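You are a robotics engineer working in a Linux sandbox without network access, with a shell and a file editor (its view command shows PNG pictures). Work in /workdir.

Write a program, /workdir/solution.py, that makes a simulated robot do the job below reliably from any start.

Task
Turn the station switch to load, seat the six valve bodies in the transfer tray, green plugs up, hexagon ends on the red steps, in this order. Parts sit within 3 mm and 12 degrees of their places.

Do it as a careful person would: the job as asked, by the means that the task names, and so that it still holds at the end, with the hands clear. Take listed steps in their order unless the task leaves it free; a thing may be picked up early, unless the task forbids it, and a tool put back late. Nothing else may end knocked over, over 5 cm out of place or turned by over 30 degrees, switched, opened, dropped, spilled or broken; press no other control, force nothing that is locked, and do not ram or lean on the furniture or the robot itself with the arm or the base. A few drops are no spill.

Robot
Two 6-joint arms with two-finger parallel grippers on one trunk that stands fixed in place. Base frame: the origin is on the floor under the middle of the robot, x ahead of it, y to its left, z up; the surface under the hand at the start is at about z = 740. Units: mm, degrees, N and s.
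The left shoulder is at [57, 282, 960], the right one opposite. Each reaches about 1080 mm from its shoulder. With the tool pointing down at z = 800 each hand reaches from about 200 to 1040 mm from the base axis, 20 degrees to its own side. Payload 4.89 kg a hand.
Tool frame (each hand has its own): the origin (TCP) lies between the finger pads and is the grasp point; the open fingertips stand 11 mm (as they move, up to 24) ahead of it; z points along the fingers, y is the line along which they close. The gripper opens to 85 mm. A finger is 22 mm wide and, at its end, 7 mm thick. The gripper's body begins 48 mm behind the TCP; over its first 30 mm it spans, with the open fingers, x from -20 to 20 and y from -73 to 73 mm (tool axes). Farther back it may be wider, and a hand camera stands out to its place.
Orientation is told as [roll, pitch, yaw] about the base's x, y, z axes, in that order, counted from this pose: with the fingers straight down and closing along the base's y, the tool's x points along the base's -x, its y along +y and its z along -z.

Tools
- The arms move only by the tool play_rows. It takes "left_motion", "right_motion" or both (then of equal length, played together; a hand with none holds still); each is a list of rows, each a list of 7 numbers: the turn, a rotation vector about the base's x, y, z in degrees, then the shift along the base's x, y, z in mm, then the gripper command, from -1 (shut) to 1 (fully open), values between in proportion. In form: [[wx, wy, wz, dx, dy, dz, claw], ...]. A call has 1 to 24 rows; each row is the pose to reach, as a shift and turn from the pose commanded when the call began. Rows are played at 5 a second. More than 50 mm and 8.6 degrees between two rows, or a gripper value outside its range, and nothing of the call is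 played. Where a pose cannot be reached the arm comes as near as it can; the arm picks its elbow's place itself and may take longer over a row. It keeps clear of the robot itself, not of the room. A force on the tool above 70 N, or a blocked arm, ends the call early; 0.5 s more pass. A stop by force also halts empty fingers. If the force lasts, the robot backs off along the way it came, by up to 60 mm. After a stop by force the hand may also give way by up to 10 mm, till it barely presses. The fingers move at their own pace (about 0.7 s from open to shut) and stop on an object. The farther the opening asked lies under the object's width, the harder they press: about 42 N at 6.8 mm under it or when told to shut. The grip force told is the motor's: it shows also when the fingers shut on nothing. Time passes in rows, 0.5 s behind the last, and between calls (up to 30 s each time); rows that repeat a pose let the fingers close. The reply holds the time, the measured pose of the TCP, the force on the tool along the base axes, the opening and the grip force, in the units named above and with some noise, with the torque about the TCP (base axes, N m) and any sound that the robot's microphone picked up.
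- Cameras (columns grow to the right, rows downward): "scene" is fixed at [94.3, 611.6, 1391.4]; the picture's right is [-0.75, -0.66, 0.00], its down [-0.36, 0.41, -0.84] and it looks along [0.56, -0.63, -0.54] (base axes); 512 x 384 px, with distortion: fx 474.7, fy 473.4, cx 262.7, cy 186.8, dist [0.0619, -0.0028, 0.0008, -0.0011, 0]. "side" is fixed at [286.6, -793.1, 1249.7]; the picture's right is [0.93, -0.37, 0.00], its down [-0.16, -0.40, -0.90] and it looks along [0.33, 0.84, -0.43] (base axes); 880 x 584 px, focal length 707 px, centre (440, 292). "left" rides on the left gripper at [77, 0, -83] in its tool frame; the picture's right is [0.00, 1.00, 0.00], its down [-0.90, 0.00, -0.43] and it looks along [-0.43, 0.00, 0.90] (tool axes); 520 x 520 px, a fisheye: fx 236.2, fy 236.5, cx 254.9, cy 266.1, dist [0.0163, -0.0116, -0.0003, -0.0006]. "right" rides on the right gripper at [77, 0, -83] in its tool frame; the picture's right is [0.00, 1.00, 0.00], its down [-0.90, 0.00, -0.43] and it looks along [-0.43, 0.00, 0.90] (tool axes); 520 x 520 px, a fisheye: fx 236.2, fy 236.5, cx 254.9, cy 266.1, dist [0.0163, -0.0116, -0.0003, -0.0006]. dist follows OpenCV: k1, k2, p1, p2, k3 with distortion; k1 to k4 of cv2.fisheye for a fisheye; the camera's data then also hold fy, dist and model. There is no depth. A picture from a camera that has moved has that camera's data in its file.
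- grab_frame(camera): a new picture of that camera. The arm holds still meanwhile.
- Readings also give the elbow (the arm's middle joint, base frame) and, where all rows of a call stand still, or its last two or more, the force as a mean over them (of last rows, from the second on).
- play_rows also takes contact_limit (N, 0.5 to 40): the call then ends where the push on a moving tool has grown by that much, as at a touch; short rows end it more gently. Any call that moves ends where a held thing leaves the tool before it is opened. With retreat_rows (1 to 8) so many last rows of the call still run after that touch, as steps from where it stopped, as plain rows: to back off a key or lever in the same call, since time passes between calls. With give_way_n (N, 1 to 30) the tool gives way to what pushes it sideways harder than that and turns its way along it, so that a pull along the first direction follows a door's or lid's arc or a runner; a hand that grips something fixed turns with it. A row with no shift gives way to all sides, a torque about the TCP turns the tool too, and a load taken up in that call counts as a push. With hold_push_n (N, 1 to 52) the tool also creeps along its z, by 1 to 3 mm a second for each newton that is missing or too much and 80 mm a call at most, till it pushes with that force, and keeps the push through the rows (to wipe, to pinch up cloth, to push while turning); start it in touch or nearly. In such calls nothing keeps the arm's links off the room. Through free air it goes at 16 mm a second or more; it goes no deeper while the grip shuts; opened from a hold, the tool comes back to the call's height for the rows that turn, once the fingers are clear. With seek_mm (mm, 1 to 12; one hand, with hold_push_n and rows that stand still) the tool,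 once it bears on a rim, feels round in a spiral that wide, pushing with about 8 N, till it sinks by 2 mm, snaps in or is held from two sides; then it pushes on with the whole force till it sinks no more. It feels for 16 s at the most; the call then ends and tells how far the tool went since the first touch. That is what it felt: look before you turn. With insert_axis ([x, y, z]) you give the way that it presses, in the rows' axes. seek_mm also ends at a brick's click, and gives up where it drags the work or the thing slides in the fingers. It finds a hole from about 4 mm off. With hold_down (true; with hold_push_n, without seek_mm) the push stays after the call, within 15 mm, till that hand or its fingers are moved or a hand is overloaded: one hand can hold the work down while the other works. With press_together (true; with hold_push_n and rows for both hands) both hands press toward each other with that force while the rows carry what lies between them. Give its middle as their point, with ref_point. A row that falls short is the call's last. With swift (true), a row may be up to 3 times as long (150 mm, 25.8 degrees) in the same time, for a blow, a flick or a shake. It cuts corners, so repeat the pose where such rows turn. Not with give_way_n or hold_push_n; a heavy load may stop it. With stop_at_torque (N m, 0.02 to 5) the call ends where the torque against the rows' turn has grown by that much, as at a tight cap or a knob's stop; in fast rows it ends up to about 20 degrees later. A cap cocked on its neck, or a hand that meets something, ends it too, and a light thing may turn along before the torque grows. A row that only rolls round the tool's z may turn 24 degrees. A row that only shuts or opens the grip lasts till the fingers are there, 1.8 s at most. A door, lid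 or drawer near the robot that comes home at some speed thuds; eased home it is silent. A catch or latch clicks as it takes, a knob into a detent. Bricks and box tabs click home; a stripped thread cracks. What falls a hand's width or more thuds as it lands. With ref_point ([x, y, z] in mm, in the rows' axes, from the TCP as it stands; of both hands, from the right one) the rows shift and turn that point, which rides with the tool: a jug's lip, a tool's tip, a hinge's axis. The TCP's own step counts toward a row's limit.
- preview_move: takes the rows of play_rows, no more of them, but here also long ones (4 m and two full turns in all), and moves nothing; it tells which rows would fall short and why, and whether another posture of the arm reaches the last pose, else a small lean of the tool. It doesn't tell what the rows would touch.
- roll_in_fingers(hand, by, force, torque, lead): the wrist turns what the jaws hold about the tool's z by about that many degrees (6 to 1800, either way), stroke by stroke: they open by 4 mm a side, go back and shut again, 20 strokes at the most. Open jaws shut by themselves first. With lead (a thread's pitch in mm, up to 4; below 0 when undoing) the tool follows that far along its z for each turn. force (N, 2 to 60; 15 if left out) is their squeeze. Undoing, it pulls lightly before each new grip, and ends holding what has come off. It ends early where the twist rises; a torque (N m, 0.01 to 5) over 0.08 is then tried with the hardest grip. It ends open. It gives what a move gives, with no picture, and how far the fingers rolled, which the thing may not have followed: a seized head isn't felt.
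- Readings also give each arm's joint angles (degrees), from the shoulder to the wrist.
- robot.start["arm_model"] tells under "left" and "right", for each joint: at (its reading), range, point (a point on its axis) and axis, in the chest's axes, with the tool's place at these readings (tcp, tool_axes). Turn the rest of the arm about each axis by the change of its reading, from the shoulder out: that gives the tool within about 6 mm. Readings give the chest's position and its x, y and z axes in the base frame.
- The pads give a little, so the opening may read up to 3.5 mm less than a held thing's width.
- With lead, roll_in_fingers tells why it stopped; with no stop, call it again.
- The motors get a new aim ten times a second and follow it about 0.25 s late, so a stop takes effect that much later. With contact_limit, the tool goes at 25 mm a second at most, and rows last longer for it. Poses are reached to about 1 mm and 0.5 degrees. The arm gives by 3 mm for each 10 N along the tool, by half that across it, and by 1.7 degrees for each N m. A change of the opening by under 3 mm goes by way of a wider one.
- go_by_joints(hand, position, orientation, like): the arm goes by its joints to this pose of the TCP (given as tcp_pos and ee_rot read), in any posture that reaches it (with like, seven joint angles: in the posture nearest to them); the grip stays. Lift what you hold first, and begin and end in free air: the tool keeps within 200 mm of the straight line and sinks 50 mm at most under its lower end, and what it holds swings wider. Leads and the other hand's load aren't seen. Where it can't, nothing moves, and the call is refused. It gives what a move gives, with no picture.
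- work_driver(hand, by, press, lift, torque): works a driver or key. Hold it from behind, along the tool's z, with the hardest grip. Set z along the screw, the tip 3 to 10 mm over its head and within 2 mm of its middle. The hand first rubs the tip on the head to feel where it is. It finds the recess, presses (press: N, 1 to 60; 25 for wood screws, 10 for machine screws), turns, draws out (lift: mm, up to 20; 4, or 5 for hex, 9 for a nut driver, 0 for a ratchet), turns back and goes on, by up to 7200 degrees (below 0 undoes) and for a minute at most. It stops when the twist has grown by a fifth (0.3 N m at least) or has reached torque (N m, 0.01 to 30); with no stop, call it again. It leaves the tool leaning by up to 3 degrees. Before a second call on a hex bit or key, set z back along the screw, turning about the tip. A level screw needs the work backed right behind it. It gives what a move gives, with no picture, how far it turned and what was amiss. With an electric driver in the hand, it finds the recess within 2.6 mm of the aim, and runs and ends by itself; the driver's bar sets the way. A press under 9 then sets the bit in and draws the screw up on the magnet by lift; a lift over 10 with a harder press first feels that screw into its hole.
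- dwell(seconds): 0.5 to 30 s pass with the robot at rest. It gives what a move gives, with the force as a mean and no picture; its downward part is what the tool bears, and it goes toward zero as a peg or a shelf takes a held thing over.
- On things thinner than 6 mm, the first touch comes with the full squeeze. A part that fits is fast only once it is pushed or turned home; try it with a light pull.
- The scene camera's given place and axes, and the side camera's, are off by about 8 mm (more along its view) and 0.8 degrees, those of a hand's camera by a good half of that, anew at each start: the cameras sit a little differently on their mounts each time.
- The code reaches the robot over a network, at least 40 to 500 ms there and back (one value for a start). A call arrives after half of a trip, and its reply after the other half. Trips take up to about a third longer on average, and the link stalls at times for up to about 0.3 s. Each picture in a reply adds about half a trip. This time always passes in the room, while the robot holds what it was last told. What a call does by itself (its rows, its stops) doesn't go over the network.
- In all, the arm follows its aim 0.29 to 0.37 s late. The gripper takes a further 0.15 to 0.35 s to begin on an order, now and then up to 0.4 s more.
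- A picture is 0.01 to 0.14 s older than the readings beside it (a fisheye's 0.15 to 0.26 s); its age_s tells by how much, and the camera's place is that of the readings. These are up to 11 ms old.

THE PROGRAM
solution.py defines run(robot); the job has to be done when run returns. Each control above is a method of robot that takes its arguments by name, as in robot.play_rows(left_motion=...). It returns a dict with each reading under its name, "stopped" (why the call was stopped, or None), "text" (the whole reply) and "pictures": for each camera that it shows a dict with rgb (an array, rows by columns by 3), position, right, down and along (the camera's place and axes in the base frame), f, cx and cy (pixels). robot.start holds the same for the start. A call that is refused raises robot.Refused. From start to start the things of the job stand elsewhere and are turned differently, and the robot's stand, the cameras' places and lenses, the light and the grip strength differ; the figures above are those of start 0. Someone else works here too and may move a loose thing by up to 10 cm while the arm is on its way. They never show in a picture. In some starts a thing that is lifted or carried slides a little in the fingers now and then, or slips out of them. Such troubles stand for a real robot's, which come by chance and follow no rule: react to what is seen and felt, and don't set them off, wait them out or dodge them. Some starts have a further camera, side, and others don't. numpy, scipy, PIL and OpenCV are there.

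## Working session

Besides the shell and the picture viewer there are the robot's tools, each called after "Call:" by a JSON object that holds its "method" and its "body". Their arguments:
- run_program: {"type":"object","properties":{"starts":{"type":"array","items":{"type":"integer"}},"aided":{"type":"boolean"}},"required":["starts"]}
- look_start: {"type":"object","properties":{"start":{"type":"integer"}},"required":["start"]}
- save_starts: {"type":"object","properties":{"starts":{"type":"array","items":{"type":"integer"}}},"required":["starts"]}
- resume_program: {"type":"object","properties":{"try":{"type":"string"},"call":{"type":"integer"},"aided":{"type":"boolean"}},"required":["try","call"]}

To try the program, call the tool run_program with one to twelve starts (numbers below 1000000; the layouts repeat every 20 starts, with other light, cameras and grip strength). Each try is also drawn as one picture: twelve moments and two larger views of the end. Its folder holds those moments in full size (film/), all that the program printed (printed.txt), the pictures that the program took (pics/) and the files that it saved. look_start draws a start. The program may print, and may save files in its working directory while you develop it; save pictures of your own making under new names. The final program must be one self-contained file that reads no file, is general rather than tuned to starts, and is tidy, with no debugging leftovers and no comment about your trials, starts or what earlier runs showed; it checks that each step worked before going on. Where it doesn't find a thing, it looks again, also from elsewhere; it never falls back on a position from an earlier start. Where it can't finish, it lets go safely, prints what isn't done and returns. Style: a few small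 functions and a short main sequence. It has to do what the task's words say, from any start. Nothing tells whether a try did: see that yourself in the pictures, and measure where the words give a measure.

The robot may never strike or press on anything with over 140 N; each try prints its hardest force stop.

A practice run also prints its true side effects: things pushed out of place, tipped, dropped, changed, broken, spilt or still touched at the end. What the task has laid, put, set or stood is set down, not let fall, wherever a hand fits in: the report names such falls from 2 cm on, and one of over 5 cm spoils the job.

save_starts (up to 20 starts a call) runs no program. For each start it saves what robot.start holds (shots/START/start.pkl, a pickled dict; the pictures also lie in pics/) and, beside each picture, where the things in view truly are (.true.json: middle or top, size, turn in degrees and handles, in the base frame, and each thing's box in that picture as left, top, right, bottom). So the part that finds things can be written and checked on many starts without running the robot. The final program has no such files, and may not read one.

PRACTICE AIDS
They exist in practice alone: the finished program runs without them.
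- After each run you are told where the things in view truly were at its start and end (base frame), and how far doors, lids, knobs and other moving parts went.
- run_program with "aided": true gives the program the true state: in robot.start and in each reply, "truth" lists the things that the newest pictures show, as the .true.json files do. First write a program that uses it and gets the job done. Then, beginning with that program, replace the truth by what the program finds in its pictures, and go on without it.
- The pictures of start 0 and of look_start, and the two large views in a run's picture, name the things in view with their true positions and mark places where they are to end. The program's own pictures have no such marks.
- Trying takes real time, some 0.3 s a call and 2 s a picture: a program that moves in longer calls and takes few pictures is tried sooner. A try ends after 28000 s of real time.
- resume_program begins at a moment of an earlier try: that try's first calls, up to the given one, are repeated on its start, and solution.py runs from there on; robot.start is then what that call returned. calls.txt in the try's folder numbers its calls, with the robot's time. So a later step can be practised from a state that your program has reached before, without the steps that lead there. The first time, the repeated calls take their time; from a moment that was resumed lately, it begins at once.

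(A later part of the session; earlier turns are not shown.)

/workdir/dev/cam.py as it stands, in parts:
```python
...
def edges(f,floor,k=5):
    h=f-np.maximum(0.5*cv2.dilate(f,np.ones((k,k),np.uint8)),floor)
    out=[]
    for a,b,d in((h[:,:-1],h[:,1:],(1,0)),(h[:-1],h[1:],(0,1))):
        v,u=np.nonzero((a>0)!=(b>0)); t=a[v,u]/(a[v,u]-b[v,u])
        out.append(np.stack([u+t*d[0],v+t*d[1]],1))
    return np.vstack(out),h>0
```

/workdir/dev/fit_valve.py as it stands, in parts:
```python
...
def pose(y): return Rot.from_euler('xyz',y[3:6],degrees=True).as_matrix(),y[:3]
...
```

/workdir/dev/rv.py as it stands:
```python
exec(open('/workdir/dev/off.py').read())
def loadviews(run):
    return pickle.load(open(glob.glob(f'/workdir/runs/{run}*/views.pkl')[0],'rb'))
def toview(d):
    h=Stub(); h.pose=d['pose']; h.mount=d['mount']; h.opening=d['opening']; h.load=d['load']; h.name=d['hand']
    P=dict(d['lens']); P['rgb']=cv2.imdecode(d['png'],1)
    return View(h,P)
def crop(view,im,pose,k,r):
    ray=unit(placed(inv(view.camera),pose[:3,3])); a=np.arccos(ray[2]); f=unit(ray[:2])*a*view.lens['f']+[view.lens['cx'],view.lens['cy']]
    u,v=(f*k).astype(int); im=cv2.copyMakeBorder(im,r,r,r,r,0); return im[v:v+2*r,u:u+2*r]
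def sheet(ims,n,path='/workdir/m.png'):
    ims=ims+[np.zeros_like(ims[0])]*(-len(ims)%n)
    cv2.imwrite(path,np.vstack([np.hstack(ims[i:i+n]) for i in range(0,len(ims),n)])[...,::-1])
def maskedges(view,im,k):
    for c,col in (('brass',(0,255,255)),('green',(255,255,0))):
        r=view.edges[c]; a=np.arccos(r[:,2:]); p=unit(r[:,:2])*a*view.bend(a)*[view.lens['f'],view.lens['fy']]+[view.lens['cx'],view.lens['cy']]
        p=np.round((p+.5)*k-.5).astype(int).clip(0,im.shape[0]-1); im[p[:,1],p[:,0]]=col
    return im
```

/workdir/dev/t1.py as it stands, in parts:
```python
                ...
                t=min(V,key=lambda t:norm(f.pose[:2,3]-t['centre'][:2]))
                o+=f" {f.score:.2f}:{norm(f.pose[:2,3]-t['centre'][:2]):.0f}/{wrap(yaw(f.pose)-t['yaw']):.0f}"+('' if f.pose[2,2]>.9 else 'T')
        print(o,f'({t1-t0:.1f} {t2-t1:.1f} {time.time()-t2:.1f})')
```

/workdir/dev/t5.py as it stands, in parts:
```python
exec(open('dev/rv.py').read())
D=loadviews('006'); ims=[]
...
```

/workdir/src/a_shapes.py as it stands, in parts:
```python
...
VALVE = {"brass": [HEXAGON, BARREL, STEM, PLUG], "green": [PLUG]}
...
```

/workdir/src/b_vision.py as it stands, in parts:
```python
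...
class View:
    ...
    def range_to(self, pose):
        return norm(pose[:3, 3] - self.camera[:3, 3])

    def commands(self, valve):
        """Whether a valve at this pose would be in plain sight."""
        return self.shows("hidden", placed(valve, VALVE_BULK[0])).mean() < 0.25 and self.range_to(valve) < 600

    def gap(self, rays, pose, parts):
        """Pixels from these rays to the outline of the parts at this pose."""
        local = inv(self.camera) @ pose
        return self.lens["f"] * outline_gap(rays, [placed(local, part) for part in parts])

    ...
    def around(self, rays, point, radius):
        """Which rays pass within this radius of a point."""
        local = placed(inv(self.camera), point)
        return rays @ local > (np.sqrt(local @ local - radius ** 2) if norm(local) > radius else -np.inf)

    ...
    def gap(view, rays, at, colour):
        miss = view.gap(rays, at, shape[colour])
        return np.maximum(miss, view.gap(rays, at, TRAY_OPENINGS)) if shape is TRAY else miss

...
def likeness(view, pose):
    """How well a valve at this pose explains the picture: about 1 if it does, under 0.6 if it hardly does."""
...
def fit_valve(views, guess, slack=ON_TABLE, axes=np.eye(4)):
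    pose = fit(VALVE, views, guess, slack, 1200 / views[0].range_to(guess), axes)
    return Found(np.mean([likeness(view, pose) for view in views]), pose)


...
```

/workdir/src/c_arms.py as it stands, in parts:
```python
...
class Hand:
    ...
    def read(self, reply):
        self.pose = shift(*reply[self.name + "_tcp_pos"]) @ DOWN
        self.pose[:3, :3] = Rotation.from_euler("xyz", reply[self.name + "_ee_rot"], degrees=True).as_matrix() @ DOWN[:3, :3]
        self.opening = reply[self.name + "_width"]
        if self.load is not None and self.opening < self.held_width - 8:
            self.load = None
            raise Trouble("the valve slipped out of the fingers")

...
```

```bash
cd /workdir && grep -E 'RES|check_tray|TROUBLE|pick_up|grasp_seen|plan|calibrate' runs/010_start10/printed.txt | tr -s ' '; grep -m3 feel runs/010_start10/printed.txt; grep feel runs/010_start10/printed.txt | tail -2
```

```text
[35s c20 p5] calibrate right mount [ 78.3 2. -83.7] tray (699.3,21.3,740.0 y149.4 t0.0) true [699.0, 21.0] 149.0 cpu 4.0
[47s c26 p7] check_tray tray (699.3,21.5,740.0 y149.5 t0.0) true [699.0, 21.0] 149.0 seated cpu 1.8
[53s c29 p8] plan right valve (798.5,-457.0,761.0 y-146.4 t0.0) grasp w42 tilt0 -> (783.1,14.5,771.0 y-120.5 t0.0) cpu 0.3
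[73s c38 p9] pick_up width 43.2 cpu 0.6
[77s c41 p10] grasp_seen change [-1. -0.1 2. 0.1 0.9 0. ] like 0.69 err[-0.4 -1.4 -2.6] dy-0.4 tt0 cpu 0.1
RES push3g 0 from [-0.2 -1.3 14.3] end [-0.6 -1.5 -0.4 0.2 0.3 0.3] 4s inhand [-0.7 0.1 -0.1 0.2 1.9 0.5] tray [ 0.1 -0.3 0. ] 
RES push3g 0.7 from [ 1.2 0.2 14.2] end [-0.2 0.3 7.9 -0.1 -0.3 -0.2] 4s inhand [-1.1 0. 0.9 -0.1 -0.1 0.1] tray [ 0. -0.2 0. ] 
RES push3g -0.7 from [-1.3 -0.2 13.6] end [-1.5 -0.6 -0.3 0.2 0.3 -0.2] 4s inhand [-0.9 0.1 0.6 0. 0.1 0.3] tray [-0.1 -0.3 -0. ] 
RES push3g 1.4 from [ 1.8 -0.3 13.3] end [ 1.4 -0. 6.3 -0.1 -0.3 0.4] 4s inhand [ -1.1 0.2 2.6 0.1 -10.5 0.4] tray [ 0. -0.3 0.1] 
RES push3g -1.4 from [-1.6 -1.2 14.4] end [-2.8 -0.3 3.6 -0.1 0.2 -0.2] 4s inhand [ -1.2 0.1 3. 0.1 -12.9 0.4] tray [-0.1 -0.3 0.1] 
RES push3g 2.1 from [ 1.6 -0.2 12.7] end [ 1.9 -0.4 4.1 -0.1 0.1 0.3] 4s inhand [ -1.3 0.1 3.4 0. -15. 0.4] tray [0.1 0.1 0. ] 
RES push3g -2.1 from [-2.3 -0.4 14. ] end [-2.4 0.1 3.5 0.1 -0.1 -0.3] 4s inhand [ -1.3 0.1 3. 0.1 -12.7 0.5] tray [0.1 0. 0.1] 
RES push3g 2.8 from [ 3.2 0.2 13. ] end [ 2.7 -0. 4.3 0.1 -0.2 0.2] 4s inhand [ -1.1 0.2 3.1 0. -14.9 0.4] tray [ 0.4 -0.2 0. ] 
RES push3g -2.8 from [-2.7 -0.9 13.3] end [-2.8 -0.4 3.4 0. 0.4 -0.3] 4s inhand [ -1.3 0.1 3.1 0.1 -13.1 0.3] tray [-0.1 -0.1 -0.1] 
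[160s c91 p20] grasp_seen change [ -0.3 0. -0.6 -0.3 -12.2 -0.7] like 0.80 err[-0.4 -0.5 -1. ] dy0.2 tt12 cpu 0.1
[167s c95 p21] grasp_seen change [ 0.8 -0.1 -0.5 0.2 0.3 0.6] like 0.85 err[0.7 0. 0.1] dy-0.2 tt0 cpu 0.1
[172s c97 p21] set_down TROUBLE the valve did not come to rest where it should
[179s c101 p22] grasp_seen change [-1. -0.1 0.8 0. 0.3 0.5] like 0.83 err[-0.4 0.7 -1.6] dy-0.1 tt1 cpu 0.1
[185s c105 p23] grasp_seen change [-0. 0. 0.3 -0.1 0.4 -0.2] like 0.84 err[-0.1 0.3 -0.8] dy-0.4 tt1 cpu 0.1
[204s c116 p25] check_tray tray (699.2,21.4,740.0 y149.4 t0.0) true [699.0, 21.0] 149.0 seated cpu 1.8
[204s c116 p25] plan right valve (716.5,-339.8,761.0 y-117.6 t0.0) grasp w42 tilt0 -> (783.1,14.4,771.0 y-120.6 t0.0) cpu 0.4
[226s c126 p26] pick_up width 43.3 cpu 0.6
[230s c129 p27] grasp_seen change [-1.3 0.2 2.2 0.1 0.8 0.4] like 0.71 err[-0. -1.5 -2. ] dy-0.9 tt0 cpu 0.1
RES push4g 0 from [-0.8 -0.9 13.8] end [-1. -0.7 0. 0. 0.2 0.3] 4s inhand [-0.7 0.1 -0.2 0.2 4. 0.3] tray [ 0.1 0.3 -0. ] 
RES push4g 0.7 from [ 0.9 -0.7 13. ] end [-0.6 -0.4 -0.1 0. 0.2 0.3] 4s inhand [-0.8 0.1 -0.2 0.3 5.1 0.5] tray [-0. 0. -0.] 
RES push4g -0.7 from [-0.8 0.6 11.8] end [-1. 0.5 -0.1 0.1 -0.3 -0.2] 4s inhand [-0.9 0.1 0.1 0.2 2.9 0.4] tray [0. 0.1 0.1] 
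RES push4g 1.4 from [ 1.9 0.1 13.3] end [-2. 0. 6.9 0. 0.1 -0.3] 4s inhand [-1.2 0.2 2.3 0.1 -7.7 0.4] tray [0.2 0.1 0. ] 
RES push4g -1.4 from [-1.5 0. 12.9] end [-2.9 0. 3.5 -0.1 0.1 0.2] 4s inhand [ -1.3 0.3 2.9 0.4 -12.6 0.8] tray [-0.1 0.1 0. ] 
RES push4g 2.1 from [ 0.8 -0.1 13.1] end [ 0.5 -0.1 4.4 -0. -0.3 -0.3] 4s inhand [ -1.1 0.3 3. 0.3 -14.2 0.6] tray [-0.1 -0.2 0. ] 
RES push4g -2.1 from [-2.2 0.1 12.8] end [-1.8 -0.6 4. -0.1 0.2 0.2] 4s inhand [ -1.4 0.3 3.2 0.3 -14.1 0.7] tray [-0. 0. 0.1] 
RES push4g 2.8 from [ 2.7 0.4 13. ] end [ 2.3 0.3 4.4 -0. 0. 0.2] 4s inhand [ -1.2 0.3 3.1 0.3 -14.9 0.6] tray [ 0.2 -0.1 0.1] 
RES push4g -2.8 from [-2.8 -0.5 12.4] end [-2.8 -0.3 3.8 0. 0.1 -0.3] 4s inhand [ -1.4 0.3 3.1 0.3 -13. 0.8] tray [-0. 0.1 0.1] 
[307s c179 p37] grasp_seen change [ -0.6 0.5 -0.4 -0.5 -12.1 -0.6] like 0.79 err[ 0.1 -0.6 -0.6] dy1.1 tt12 cpu 0.1
[314s c183 p38] grasp_seen change [ 0.8 -0.1 -0.7 0.3 0.3 0.6] like 0.86 err[ 0.9 0.5 -0.3] dy0.1 tt1 cpu 0.1
[318s c185 p38] set_down TROUBLE the valve did not come to rest where it should
[325s c189 p39] grasp_seen change [-1.1 -0. 0.2 -0.2 -7.2 0.1] like 0.78 err[ 0.7 0.4 -1.3] dy-0.4 tt7 cpu 0.1
[331s c193 p40] grasp_seen change [-0.1 -0. 0.2 0.1 0.3 0.1] like 0.79 err[ 0.2 0.1 -1.9] dy-0.1 tt0 cpu 0.1
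[351s c204 p42] check_tray tray (699.4,21.4,740.0 y149.4 t0.0) true [699.0, 21.0] 149.0 seated cpu 1.4
[351s c204 p42] plan right valve (861.1,-197.0,761.0 y80.6 t0.0) grasp w42 tilt0 -> (783.2,14.3,771.0 y-120.6 t0.0) cpu 0.4
[368s c213 p43] pick_up width 41.8 cpu 0.5
[376s c217 p44] grasp_seen change [-1.1 0.1 2.2 0.3 0.8 0.8] like 0.71 err[-0.1 -0.7 -2.1] dy-0.5 tt0 cpu 0.1
RES push4 0 from [ 0.3 -0.4 13.6] end [-0.4 0.3 0. -0.1 0.1 0. ] 4s inhand [-1.2 0.2 1.3 0.3 -0.5 0.8] tray [-0.1 -0.4 0. ] 
RES push4 0.7 from [ 0.8 -0.8 12.9] end [-0.2 -0.6 10.1 -0. 0.2 0.1] 4s inhand [-1.2 0.2 1.3 0.4 -0.7 0.8] tray [-0.1 -0.2 0.1] 
RES push4 -0.7 from [-0.3 0.2 11.1] end [-0.6 0.4 0. -0.1 0.2 -0.1] 4s inhand [-1. 0.2 0.9 0.4 -0.2 0.8] tray [-0.3 -0.5 -0. ] 
RES push4 1.4 from [ 2.6 -0.4 12.5] end [ 2.6 -0.4 11.7 0. -0.5 0.1] 4s inhand [-1.1 0.2 1. 0.4 -0.5 0.8] tray [-0.1 -0.5 0.1] 
RES push4 -1.4 from [-1.5 -0.1 12.7] end [-1.5 0.1 -0.2 0. 0.2 -0. ] 4s inhand [-1.2 0.2 1.3 0.6 -0.7 1. ] tray [-0.1 -0.3 -0. ] 
RES push4 2.1 from [ 2. 0.6 12.4] end [ 1.9 0.5 12. 0.1 0.1 0.1] 4s inhand [-1.2 0.2 1.3 0.5 -0.9 0.9] tray [-0.1 -0.6 0.1] 
RES push4 -2.1 from [-2.1 0.4 13.1] end [-1.6 0.5 -0.1 0.1 -0. -0.4] 4s inhand [-1.2 0.2 1.1 0.4 -0.6 0.8] tray [-0.3 -0.7 0. ] 
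RES push4 2.8 from [ 3. 0.1 11.8] end [ 2.9 0.2 11.6 0.1 -0.1 0.1] 4s inhand [-1.1 0.2 1.2 0.4 -0.7 0.8] tray [-0.1 -0.6 0.1] 
RES push4 -2.8 from [-3.1 -0.6 12.8] end [-2.5 -0.3 8.2 -0. 0.1 0.2] 4s inhand [-1.3 0.2 1.3 0.5 -0.8 0.8] tray [-0.2 -0.5 0. ] 
[455s c267 p54] grasp_seen change [-1.1 0.2 2.3 -0.2 0.5 0.2] like 0.71 err[-0.5 -0.6 -2.5] dy0.1 tt0 cpu 0.1
[461s c271 p55] grasp_seen change [ 1. 0.1 -0.9 0. -0. -0.1] like 0.75 err[ 0.5 0.3 -1.9] dy0.2 tt1 cpu 0.1
[482s c282 p57] check_tray tray (699.1,21.5,740.0 y149.4 t0.0) true [699.0, 21.0] 149.0 seated 0.88[ 0.9 0.1 -0.5 0.1 -0.8 0.5] cpu 1.7
[68s c35 p9]     play_rows feel   [796.5, -458.6, 784.3] F [-0.1, -1.2, -0.5] w 56.1 0.0
[69s c36 p9]     play_rows feel   [796.3, -458.4, 775.5] F [0.7, -1.3, -0.3] w 56.1 0.0
[83s c43 p10]     play_rows feel   [779.7, 11.3, 804.6] F [-1.0, -0.4, -2.6] w 43.2 25.5
[460s c269 p54]     play_rows feel   [780.5, 10.1, 804.9] F [0.5, 0.1, -2.6] w 41.8 25.6
[466s c273 p55]     play_rows feel stopped in row 12 (right hand): the force on the tool changed by as much as was asked; the commanded pose now   [780.0, 10.2, 785.2] F [0.8, 0.5, -2.6] w 41.8 26.1
```

```bash
cd /workdir && cat > dev/t6.py <<'E'
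exec(open('dev/rv.py').read())
def res(v,pose):
    o=[]
    for c in VALVE:
        g=v.gap(v.edges[c][v.around(v.edges[c],pose[:3,3],45)],pose,VALVE[c]); g=g[abs(g)<2.5]
        o.append(f'{c} n{len(g)} med {np.median(g):.2f} iqr {np.subtract(*np.percentile(g,[75,25])):.2f}' if len(g) else '-')
    return ' '.join(o)
for run in('006','010'):
    D=loadviews(run); prev=None
    for n,d in enumerate(D):
        if n<8: continue
        v=None
        if d['load'] is not None and D[n-1]['load'] is None:
            v=toview(d); print(run,n,'inhand',res(v,v.tool@d['load']),'flip',round(d['load'][0,0]))
        elif d['load'] is None and d['loose']:
            v=toview(d)
            for s,p in d['loose']:
                if v.commands(p) and v.range_to(p)<230 and likeness(v,p)>.3:
                    f=fit_valve([v],p); print(run,n,f'range {v.range_to(p):.0f}',res(v,f.pose),f'{f.score:.2f}')
    for n in (12,13,17,21,22) if run=='006' else (5,6,7,56):
        d=D[n]; v=toview(d)
        for s,p in D[n+1 if n+1<len(D) else n]['loose'][:3]:
            if v.commands(p):
                f=fit_valve([v],p); print(run,n,f'far range {v.range_to(p):.0f}',res(v,f.pose),f'{f.score:.2f}')
E
python3 dev/t6.py
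```

```text
006 14 range 197 brass n270 med -0.61 iqr 0.59 green n88 med -0.30 iqr 0.35 0.76
006 14 range 188 brass n293 med -0.39 iqr 0.59 green n106 med -0.03 iqr 0.29 0.81
006 15 inhand brass n223 med -0.54 iqr 1.43 green n84 med 1.43 iqr 1.49 flip -1
006 19 range 196 brass n280 med -0.57 iqr 0.60 green n90 med -0.17 iqr 0.50 0.79
006 19 range 199 brass n297 med -0.65 iqr 0.56 green n96 med -0.12 iqr 0.27 0.77
006 23 range 197 brass n268 med -0.54 iqr 0.41 green n90 med -0.29 iqr 0.26 0.78
006 23 range 226 brass n271 med -0.42 iqr 0.65 green n80 med 0.02 iqr 0.23 0.79
006 23 range 221 brass n254 med -0.49 iqr 0.44 green n78 med -0.31 iqr 0.85 0.80
006 24 inhand brass n289 med -0.60 iqr 1.04 green n102 med 0.93 iqr 1.94 flip -1
006 28 range 196 brass n270 med -0.61 iqr 0.56 green n92 med -0.08 iqr 0.27 0.79
006 29 inhand brass n251 med 0.04 iqr 1.78 green n72 med 0.74 iqr 2.90 flip -1
006 32 range 227 brass n280 med 0.82 iqr 0.76 green n86 med 0.38 iqr 0.45 0.76
006 33 range 197 brass n265 med -0.57 iqr 0.68 green n88 med -0.34 iqr 0.39 0.76
006 34 inhand brass n264 med -1.16 iqr 0.90 green n132 med -0.04 iqr 2.64 flip -1
006 42 range 197 brass n270 med -0.47 iqr 0.45 green n88 med -0.48 iqr 0.53 0.82
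006 42 range 200 brass n290 med -0.39 iqr 0.79 green n94 med 0.09 iqr 0.32 0.76
006 43 inhand brass n232 med -0.54 iqr 2.12 green n127 med 0.25 iqr 2.79 flip -1
006 47 range 193 brass n270 med -0.54 iqr 0.55 green n88 med -0.12 iqr 0.43 0.81
006 48 inhand brass n226 med 0.02 iqr 2.23 green n111 med -0.23 iqr 2.97 flip -1
006 53 range 227 brass n279 med 0.70 iqr 1.00 green n86 med 0.36 iqr 0.63 0.75
006 13 far range 405 brass n142 med -0.68 iqr 0.68 green n42 med -0.13 iqr 0.28 0.70
006 13 far range 450 brass n130 med -0.29 iqr 0.48 green n34 med -0.24 iqr 0.64 0.83
006 13 far range 447 brass n128 med -0.56 iqr 0.59 green n34 med -0.25 iqr 0.32 0.71
006 17 far range 497 brass n138 med -0.43 iqr 0.66 green n30 med 0.00 iqr 0.12 0.73
006 17 far range 304 brass n154 med -0.07 iqr 0.44 - 0.91
006 22 far range 446 brass n128 med -0.50 iqr 0.51 green n34 med -0.24 iqr 0.26 0.72
006 22 far range 395 brass n152 med -0.44 iqr 0.84 green n44 med -0.23 iqr 0.45 0.69
006 22 far range 382 brass n152 med -0.66 iqr 0.28 green n44 med -0.48 iqr 0.22 0.72
010 8 range 198 brass n269 med -0.43 iqr 0.66 green n92 med -0.05 iqr 0.31 0.81
010 8 range 215 brass n218 med -0.04 iqr 0.57 green n3 med 0.21 iqr 0.08 0.86
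010 9 inhand brass n255 med -0.51 iqr 0.79 green n113 med 0.39 iqr 1.85 flip -1
010 25 range 198 brass n262 med -0.38 iqr 0.49 green n88 med -0.00 iqr 0.31 0.81
010 25 range 214 brass n288 med -0.14 iqr 0.38 green n92 med 0.18 iqr 0.23 0.89
010 26 inhand brass n259 med -0.89 iqr 1.04 green n110 med 0.26 iqr 1.90 flip -1
010 42 range 198 brass n270 med -0.35 iqr 0.53 green n88 med -0.24 iqr 0.33 0.82
010 42 range 206 brass n286 med -0.38 iqr 0.43 green n90 med -0.07 iqr 0.22 0.85
010 43 inhand brass n243 med -0.56 iqr 1.26 green n110 med 0.60 iqr 2.22 flip -1
010 6 far range 317 brass n193 med -0.07 iqr 0.30 green n41 med -0.27 iqr 0.20 0.92
010 7 far range 574 brass n100 med -0.09 iqr 0.26 green n22 med -0.52 iqr 0.23 0.87
010 7 far range 547 brass n114 med -0.18 iqr 0.48 green n28 med -0.19 iqr 0.49 0.76
010 7 far range 455 brass n126 med -0.38 iqr 0.51 green n32 med -0.14 iqr 0.53 0.78
010 56 far range 316 brass n198 med -0.06 iqr 0.27 green n47 med -0.31 iqr 0.14 0.92
```

```bash
cd /workdir && ls && cat mk.sh && cat src/a_shapes.py src/b_vision.py
```

```text
dev
m.png
m2.png
m_scene0.png
m_scene1.png
m_side0.png
m_side1.png
mk.sh
pics
runs
shots
solution.py
src
start0
summ.py
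z1.png
z2.png
#!/bin/sh
cd /workdir; if [ "$1" = final ]; then cat src/*.py > solution.py; else cat src/*.py dev/log.py > solution.py; fi; python3 -c "import solution" && wc -l solution.py
"""Turn the station switch to LOAD, then seat the six valve bodies in the transfer tray.

Everything is found with the hand cameras, by fitting the outlines of known shapes to colour edges.
Poses are 4 x 4 matrices; units are mm, degrees and N.
"""
import contextlib
import functools
import itertools
from collections import namedtuple

import cv2
import numpy as np
from scipy.spatial import ConvexHull
from scipy.spatial.transform import Rotation

inv = np.linalg.inv
norm = np.linalg.norm


class Trouble(Exception):
    """A step did not work out."""


# ---------------------------------------------------------------- poses

def shift(x=0.0, y=0.0, z=0.0):
    pose = np.eye(4)
    pose[:3, 3] = x, y, z
    return pose


def turn(x=0.0, y=0.0, z=0.0):
    pose = np.eye(4)
    pose[:3, :3] = cv2.Rodrigues(np.radians([x, y, z]))[0]
    return pose


def nudged(pose, step):
    """The pose shifted by step[:3] and turned about its own origin by step[3:], along the outer axes."""
    moved = turn(*step[3:]) @ pose
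    moved[:3, 3] = pose[:3, 3] + step[:3]
    return moved


def step_between(start, end):
    spin = Rotation.from_matrix(end[:3, :3] @ start[:3, :3].T).as_rotvec(degrees=True)
    return np.r_[end[:3, 3] - start[:3, 3], spin]


def alike(a, b, mm, degrees):
    step = step_between(a, b)
    return norm(step[:3]) < mm and norm(step[3:]) < degrees


def placed(pose, points):
    return points @ pose[:3, :3].T + pose[:3, 3]


def unit(vectors):
    return vectors / (norm(vectors, axis=-1, keepdims=True) + 1e-12)


def apart(a, b):
    return norm(a[:2, 3] - b[:2, 3])


# ---------------------------------------------------------------- shapes, each a set of convex parts

def box(xs, ys, zs):
    return np.array(list(itertools.product(xs, ys, zs)), float)


def rings(*profile, corners=16):
    """Points on circles about the x axis, from (x, radius) pairs."""
    angles = np.arange(corners) * 2 * np.pi / corners
    return np.array([(x, r * np.cos(a), r * np.sin(a)) for x, r in profile for a in angles])


def post(x, y, *profile):
    """Like rings, about an upright axis through (x, y)."""
    return rings(*profile, corners=12)[:, [1, 2, 0]] + [x, y, 0]


def slab(half_width, *corners):
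    """A polygon of (y, z) corners drawn out along x, as points along its rim."""
    rim = [np.linspace(a, b, 1 + int(norm(np.subtract(a, b)) / 9), endpoint=False)
           for a, b in zip(corners, corners[1:] + corners[:1])]
    return np.array([(x, y, z) for y, z in np.vstack(rim) for x in (-half_width, 0, half_width)])


TABLE = 740.0
DOWN = turn(y=180)

# Valve: origin in the middle of the bore, x from the hexagon to the round end, z towards the plug.
PLUG = post(6.1, 0, (34.3, 8.3), (37.1, 8.3), (37.9, 7.5))
STEM = post(6.1, 0, (10, 8.4), (34.3, 8.4))
BARREL = rings((-13.8, 14), (-10.8, 17.8), (-3.2, 20.3), (26.6, 20.6), corners=20)
HEXAGON = np.vstack([rings((-26.6, 17.5)), rings((-25.1, 20.7), (-13.8, 20.7), corners=6)])
VALVE = {"brass": [HEXAGON, BARREL, STEM, PLUG], "green": [PLUG]}
VALVE_BULK = [rings((-27, 21.5), (0, 21.5), (27, 21.5), corners=12), post(6.1, 0, (20, 9), (38, 9))]
UPRIGHT = shift(z=21)
AT_REST = [UPRIGHT, UPRIGHT @ turn(x=112), UPRIGHT @ turn(x=-112), shift(z=27) @ turn(y=90), shift(z=27) @ turn(y=-90)]

# Tray: origin on the table. A seat is the pose of a valve in its pocket, hexagon outwards on the red step.
SEATS = [turn(z=row) @ shift(x, -36.6, 31) @ turn(z=90) for row in (0, 180) for x in (-75.8, 0, 75.8)]
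TRAY = {"red": [placed(seat, box((-27.8, -12.9), (-21.8, 21.8), (-21, -19.5))) for seat in SEATS]}
TRAY_OPENINGS = [placed(seat, box((-27.8, 27.8), (-21.8, 21.8), [-12.3])) for seat in SEATS]
TRAY_MARKS = {**TRAY, "green": [placed(seat, PLUG) for seat in SEATS]}
TRAY_BULK = [box((-122, 122), (-80, 80), (0, 10)), box((-118, 118), (-70, 70), (0, 19))]

# Switch box: origin on the table under the knob. On its face x runs down the slope and z into the box.
FACE = shift(z=56) @ turn(y=-32) @ DOWN
RUN_LAMP, LOAD_LAMP = (placed(FACE, post(0, y, (0, 7.2), (-2, 7.2))) for y in (58, -58))
STRIPE = placed(FACE, box((-125, 40), (83.5, 90), [0]))
BOX_AT_RUN = {"green": [RUN_LAMP], "red": [STRIPE]}
BOX_AT_LOAD = {"brass": [LOAD_LAMP], "red": [STRIPE]}
BOX_BULK = [np.vstack([placed(FACE, box((-132, 47), (-93, 93), [0])), box((-40, 112), (-93, 93), [0])])]
KNOB_BULK = [placed(FACE, post(0, 0, (0, 24), (-25, 24)))]
RUN_ANGLE, LOAD_ANGLE = -40, 40

# Instruction board: origin in the middle of its lower edge. On its sheet x runs upwards and y to the left.
SHEET = turn(y=-63)
BOARD = {"brass": [placed(SHEET @ shift(up, -right), box((-17, 17), (-13, 13), [0]))
                   for up in (45.3, 92.6) for right in (52, 100.4, 148.3)]
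         + [placed(SHEET @ shift(up, left) @ turn(z=-29), box((-35, 35), (-12, 12), [0]))
            for up, left in ((72.4, 53.5), (83.4, 99.1), (92.6, 146.4))]}
BOARD_PRINT = [placed(SHEET, box((18, 300), (-212, 212), [0]))]
BOARD_BULK = [np.vstack([placed(SHEET, box((0, 300), (-212, 212), [0])), box([195], (-212, 212), [0])])]

# Hand, in the tool's frame.
HAND_BODY = [slab(20, (-20, -47), (20, -47), (40, -80), (-40, -80)),
             slab(38, (-38, -95), (38, -95), (38, -190), (-38, -190)),
             box((-56, -32), (-18, 0, 18), (-80, -100, -120)),
             np.array([(x, y, z) for x, z in ((66, -88), (78, -83), (90, -78), (100, -100), (77, -112), (55, -112))
                       for y in (-14, 0, 14)], float)]


def fingertip(opening):
    """How far the fingertips stand ahead of the grasp point."""
    return np.interp(opening, [9, 42, 62.5, 85], [24, 22.2, 18.4, 11])


@functools.lru_cache
def fingers(opening):
    y, z = opening / 2, fingertip(opening)
    pad = slab(11, (y, z), (y + 7.5, z), (y + 13, z - 7), (y + 13, z - 38), (y, z - 38))
    links = slab(15, (y, z - 38), (y + 13, z - 38), (y + 32, z - 43), (72, -76), (60, -86), (8, -70))
    return [part * [1, side, 1] for part in (pad, links) for side in (1, -1)]


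# ---------------------------------------------------------------- pictures

ON_TABLE = np.array([30, 30, 0, 0, 0, 30.0])  # how far a fit may move a pose: x, y, z and the turns about them
ANYHOW = np.array([30, 30, 8, 15, 15, 30.0])
IN_GRIP = np.array([8, 0.5, 4, 4, 20, 3.0])
NEARLY = np.array([1, 1, 0, 0, 0, 0.5])
ON_MOUNT = np.array([5, 5, 5, 1, 1, 1.0])

Found = namedtuple("Found", "score pose")


def colour_edges(strength, floor):
    """Where a colour is, and the points of its outline to a fraction of a pixel."""
    level = strength - np.maximum(0.5 * cv2.dilate(strength, np.ones((5, 5), np.uint8)), floor)
    points = []
    for a, b, (du, dv) in ((level[:, :-1], level[:, 1:], (1, 0)), (level[:-1], level[1:], (0, 1))):
        v, u = np.nonzero((a > 0) != (b > 0))
        part = a[v, u] / (a[v, u] - b[v, u])
        points.append(np.c_[u + part * du, v + part * dv])
    return level > 0, np.vstack(points)


def without_holes(mask, largest):
    _, labels, stats, _ = cv2.connectedComponentsWithStats((~mask).astype(np.uint8), connectivity=4)
    return mask | (stats[labels, cv2.CC_STAT_AREA] < largest)


def outline_gap(rays, parts):
    """The angle by which each ray misses the nearest convex part, negative inside; in the camera's frame."""
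    gaps = []
    for points in parts:
        ahead = unit(points.sum(0))
        mirror = unit(ahead + [0, 0, 1])
        flat = (points - 2 * np.outer(points @ mirror, mirror))[:, :2] / (points @ ahead)[:, None]
        order = cv2.convexHull(flat.astype(np.float32), returnPoints=False)[:, 0]
        gaps.append((unit(np.cross(points[np.roll(order, -1)], points[order])) @ rays.T).max(0))
    return np.min(gaps, 0)


class View:
    """One picture of a hand's fisheye camera, taken apart into colours."""

    def __init__(self, hand, picture):
        self.hand, self.lens, self.tool = hand, picture, hand.pose
        self.rays = self.rays_at(np.dstack(np.indices(picture["rgb"].shape[:2])[::-1]))
        self.hidden = self.covered(self.tool, fingers(round(hand.opening)) + HAND_BODY[:1], 3) | (self.rays[..., 2] < 0.49)
        self.masks, self.edges = {"hidden": self.hidden}, {}
        red, green, blue = cv2.split(cv2.GaussianBlur(picture["rgb"].astype(np.float32), (0, 0), 0.6))
        for colour, strength, floor in (("brass", green - blue, 6 + 0.12 * green),
                                        ("green", np.minimum(green - red, 2.5 * (green - blue)), 14 + 0.2 * green),
                                        ("red", red + blue - 2 * green, 25)):
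            mask, points = colour_edges(strength, floor)
            self.masks[colour] = without_holes(mask, 300)
            inner = cv2.erode(self.masks[colour].astype(np.uint8), np.ones((3, 3))) > 0
            if colour == "red":
                inner |= cv2.dilate(self.masks["brass"].astype(np.uint8), np.ones((5, 5))) > 0
            spots = tuple(np.round(points).astype(int).T[::-1])
            self.edges[colour] = self.rays_at(points[~(self.hidden | inner)[spots]])

    @property
    def camera(self):
        return self.tool @ self.hand.mount

    def bend(self, angle):
        return 1 + angle ** 2 * np.polyval(self.lens["dist"][::-1], angle ** 2)

    def rays_at(self, pixels):
        flat = (pixels - np.array([self.lens["cx"], self.lens["cy"]])) / [self.lens["f"], self.lens["fy"]]
        angle = bent = np.minimum(norm(flat, axis=-1, keepdims=True), 1.3)
        for _ in range(3):
            angle = bent / self.bend(angle)
        return np.concatenate([unit(flat) * np.sin(angle), np.cos(angle)], -1)

    def shows(self, colour, points):
        """Whether the picture has this colour at these points of the room."""
        ray = unit(placed(inv(self.camera), points))
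        angle = np.minimum(np.arccos(ray[..., 2:]), 1.3)
        flat = unit(ray[..., :2]) * angle * self.bend(angle)
        pixels = np.round(flat * [self.lens["f"], self.lens["fy"]] + [self.lens["cx"], self.lens["cy"]]).astype(int)
        u, v = np.moveaxis(np.clip(pixels, 0, np.array(self.hidden.shape[::-1]) - 1), -1, 0)
        return self.masks[colour][v, u]

    def range_to(self, pose):
        return norm(pose[:3, 3] - self.camera[:3, 3])

    def commands(self, valve):
        """Whether a valve at this pose would be in plain sight."""
        return self.shows("hidden", placed(valve, VALVE_BULK[0])).mean() < 0.25 and self.range_to(valve) < 600

    def gap(self, rays, pose, parts):
        """Pixels from these rays to the outline of the parts at this pose."""
        local = inv(self.camera) @ pose
        return self.lens["f"] * outline_gap(rays, [placed(local, part) for part in parts])

    def covered(self, pose, parts, margin):
        points = placed(pose, np.vstack(parts))
        mask = self.around(self.rays, points.mean(0), 20 + norm(points - points.mean(0), axis=1).max())
        mask[mask] = self.gap(self.rays[mask], pose, parts) < margin
        return mask

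    def hit(self, rays, height):
        """Where rays come down to this height."""
        camera = self.camera
        rays = rays @ camera[:3, :3].T
        return camera[:3, 3] + rays * ((height - camera[2, 3]) / np.minimum(rays[..., 2], -0.05))[..., None]

    def around(self, rays, point, radius):
        """Which rays pass within this radius of a point."""
        local = placed(inv(self.camera), point)
        return rays @ local > (np.sqrt(local @ local - radius ** 2) if norm(local) > radius else -np.inf)

    def blobs(self, colour):
        _, _, stats, centres = cv2.connectedComponentsWithStats(self.masks[colour].astype(np.uint8))
        return self.rays_at(centres[1:][stats[1:, cv2.CC_STAT_AREA] >= 5])


# ---------------------------------------------------------------- fitting shapes to pictures

def solve(misses, slack, reach):
    """The step, of about the size of slack, that brings most misses to zero; far misses count less and less."""
    free = np.nonzero(slack)[0]
    step = np.zeros(len(slack))
    for scale in np.geomspace(reach, 0.9, 9):
        miss = misses(step)
        slopes = np.array([(misses(step + 0.05 * probe) - miss) / 0.05 for probe in np.eye(len(slack))[free]])
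        weighted = slopes / (1 + (miss / scale) ** 2) ** 2
        stiffness = slack[free] ** -2.0
        step[free] -= np.linalg.solve(weighted @ slopes.T + np.diag(stiffness), weighted @ miss + stiffness * step[free])
    return step


def matcher(shape, views, pose, reach):
    """A function that tells, for any pose of the shape, how far the edges near this pose miss its outline."""
    def gap(view, rays, at, colour):
        miss = view.gap(rays, at, shape[colour])
        return np.maximum(miss, view.gap(rays, at, TRAY_OPENINGS)) if shape is TRAY else miss

    near = [(view, view.edges[colour][abs(gap(view, view.edges[colour], pose, colour)) < 2.5 * reach], colour)
            for view in views for colour in shape]
    return lambda at: np.concatenate([gap(view, rays, at, colour) for view, rays, colour in near])


def fit(shape, views, pose, slack=ON_TABLE, reach=5, axes=np.eye(4)):
    """The pose near this one at which the shape's outline lies on the pictures' edges; slack is along the axes."""
    misses = matcher(shape, views, pose, reach)
    local = inv(axes) @ pose
    return axes @ nudged(local, solve(lambda step: misses(axes @ nudged(local, step)), slack, reach))


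def anchored(view, rays, anchor, attitude, yaws):
    """Poses on the table, one for each ray and yaw, that put a point of the shape on the ray."""
    turned = np.array([shift(z=TABLE) @ turn(z=yaw) @ attitude for yaw in yaws])
    points = turned[:, :3, :3] @ anchor + turned[:, :3, 3]
    poses = np.tile(turned, (len(rays), 1, 1, 1))
    poses[..., :3, 3] += view.hit(rays, points[0, 2])[:, None] - points
    return poses.reshape(-1, 4, 4)


def overlap(view, shape, poses, scale):
    """For each pose, how many of the shape's parts, scaled about their middles, lie on their colour."""
    total = np.zeros(len(poses))
    for colour, parts in shape.items():
        for part in parts:
            points = part.mean(0) + scale * (part - part.mean(0))[::1 + len(part) // 16]
            total += view.shows(colour, points @ poses[:, :3, :3].transpose(0, 2, 1) + poses[:, None, :3, 3]).mean(1)
    return total


def contrast(view, shape, poses):
    """For each pose, how many of the shape's parts show as patches of their own."""
    return overlap(view, shape, poses, 0.5) - overlap(view, shape, poses, 1.6)


def within_reach(points):
    return (abs(points[..., 0] - 750) < 500) & (abs(points[..., 1]) < 750)


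def locate(view, shape, yaws, least):
    """The pose of a thing on the table of which at least so many coloured parts show, or None."""
    poses = np.vstack([anchored(view, view.blobs(colour), part.mean(0), np.eye(4), yaws)
                       for colour, parts in shape.items() for part in parts])
    poses = poses[within_reach(poses[:, :3, 3])]
    if not len(poses):
        return None
    pose = fit(shape, [view], poses[contrast(view, shape, poses).argmax()], reach=3)
    return pose if contrast(view, shape, pose[None])[0] >= least else None


def likeness(view, pose):
    """How well a valve at this pose explains the picture: about 1 if it does, under 0.6 if it hardly does."""
    near = view.around(view.rays, pose[:3, 3], 48) & ~view.hidden
    rays, brass, green = view.rays[near], view.masks["brass"][near], view.masks["green"][near]
    gap = view.gap(rays, pose, VALVE["brass"])
    plug = view.gap(rays, pose, [PLUG]) < 0
    if (view.camera[:3, 3] - pose[:3, 3]) @ pose[:3, 2] < 0:
        plug &= view.gap(rays, pose, [HEXAGON, BARREL, STEM]) > 0
    inside, rim = gap < 0, abs(gap) < 2
    whole = np.pi * (26 * view.lens["f"] / view.range_to(pose)) ** 2
    if inside.sum() < 0.3 * whole:
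        return 0.0
    wrong_plug = (plug != green)[gap < 2].sum() / max(plug.sum(), 0.05 * whole)
    return brass[inside].mean() - (brass != inside)[rim].mean() - 0.25 * min(wrong_plug, 2)


def best_of(found):
    return max(found, key=lambda one: one.score)


def fit_valve(views, guess, slack=ON_TABLE, axes=np.eye(4)):
    pose = fit(VALVE, views, guess, slack, 1200 / views[0].range_to(guess), axes)
    return Found(np.mean([likeness(view, pose) for view in views]), pose)


def valve_guesses(view, ray, attitude):
    """The two likeliest poses, facing apart, of a valve in this attitude whose barrel lies on the ray."""
    yaws = range(0, 360, 15)
    middle = view.hit(ray, TABLE + attitude[2, 3])
    plugs = view.blobs("green")
    poses = np.vstack([anchored(view, ray[None], np.array([5.0, 0, 2]), attitude, yaws),
                       anchored(view, plugs[view.around(plugs, middle, 50)], PLUG.mean(0), attitude, yaws)])
    scores = (overlap(view, {"brass": [HEXAGON, BARREL, BARREL, STEM]}, poses, 0.95)
              + 0.5 * overlap(view, {"green": [PLUG]}, poses, 0.6)
              - 0.1 * np.maximum(norm(middle - poses[:, :3, 3], axis=1) - 16, 0))
    first = poses[scores.argmax()]
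    turned = (poses[:, :3, :3] * first[:3, :3]).sum((1, 2)) < 2.01
    return [first, poses[turned][scores[turned].argmax()]]


def valve_at(view, ray):
    """The valve whose barrel lies on this ray: upright if that fits well, else in whichever way fits best."""
    def best(attitudes):
        return best_of(fit_valve([view], guess) for attitude in attitudes for guess in valve_guesses(view, ray, attitude))

    upright = best(AT_REST[:1])
    return upright if upright.score > 0.72 else best_of([upright, best(AT_REST[1:])])


def find_valves(view, blanked):
    """All valves in plain sight outside the blanked pixels, thickest patch of brass first."""
    spots = view.hit(view.rays, TABLE + 21)
    mm_per_pixel = norm(spots - view.camera[:3, 3], axis=-1) / view.lens["f"]
    _, patches = cv2.connectedComponents((view.masks["brass"] & ~blanked).astype(np.uint8))
    brass = ~np.isin(patches, np.r_[0, np.unique(patches[~within_reach(spots)])])
    found = []
    for _ in range(12):
        thickness = cv2.distanceTransform(brass.astype(np.uint8), cv2.DIST_L2, 5) * mm_per_pixel
        peak = np.unravel_index(thickness.argmax(), thickness.shape)
        if thickness[peak] < 11:
            break
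        brass &= ~view.around(view.rays, spots[peak], 22)
        if view.commands(shift(*spots[peak])):
            found.append(valve_at(view, view.rays[peak]))
            brass &= ~view.covered(found[-1].pose, VALVE["brass"], 1)
    return found
```

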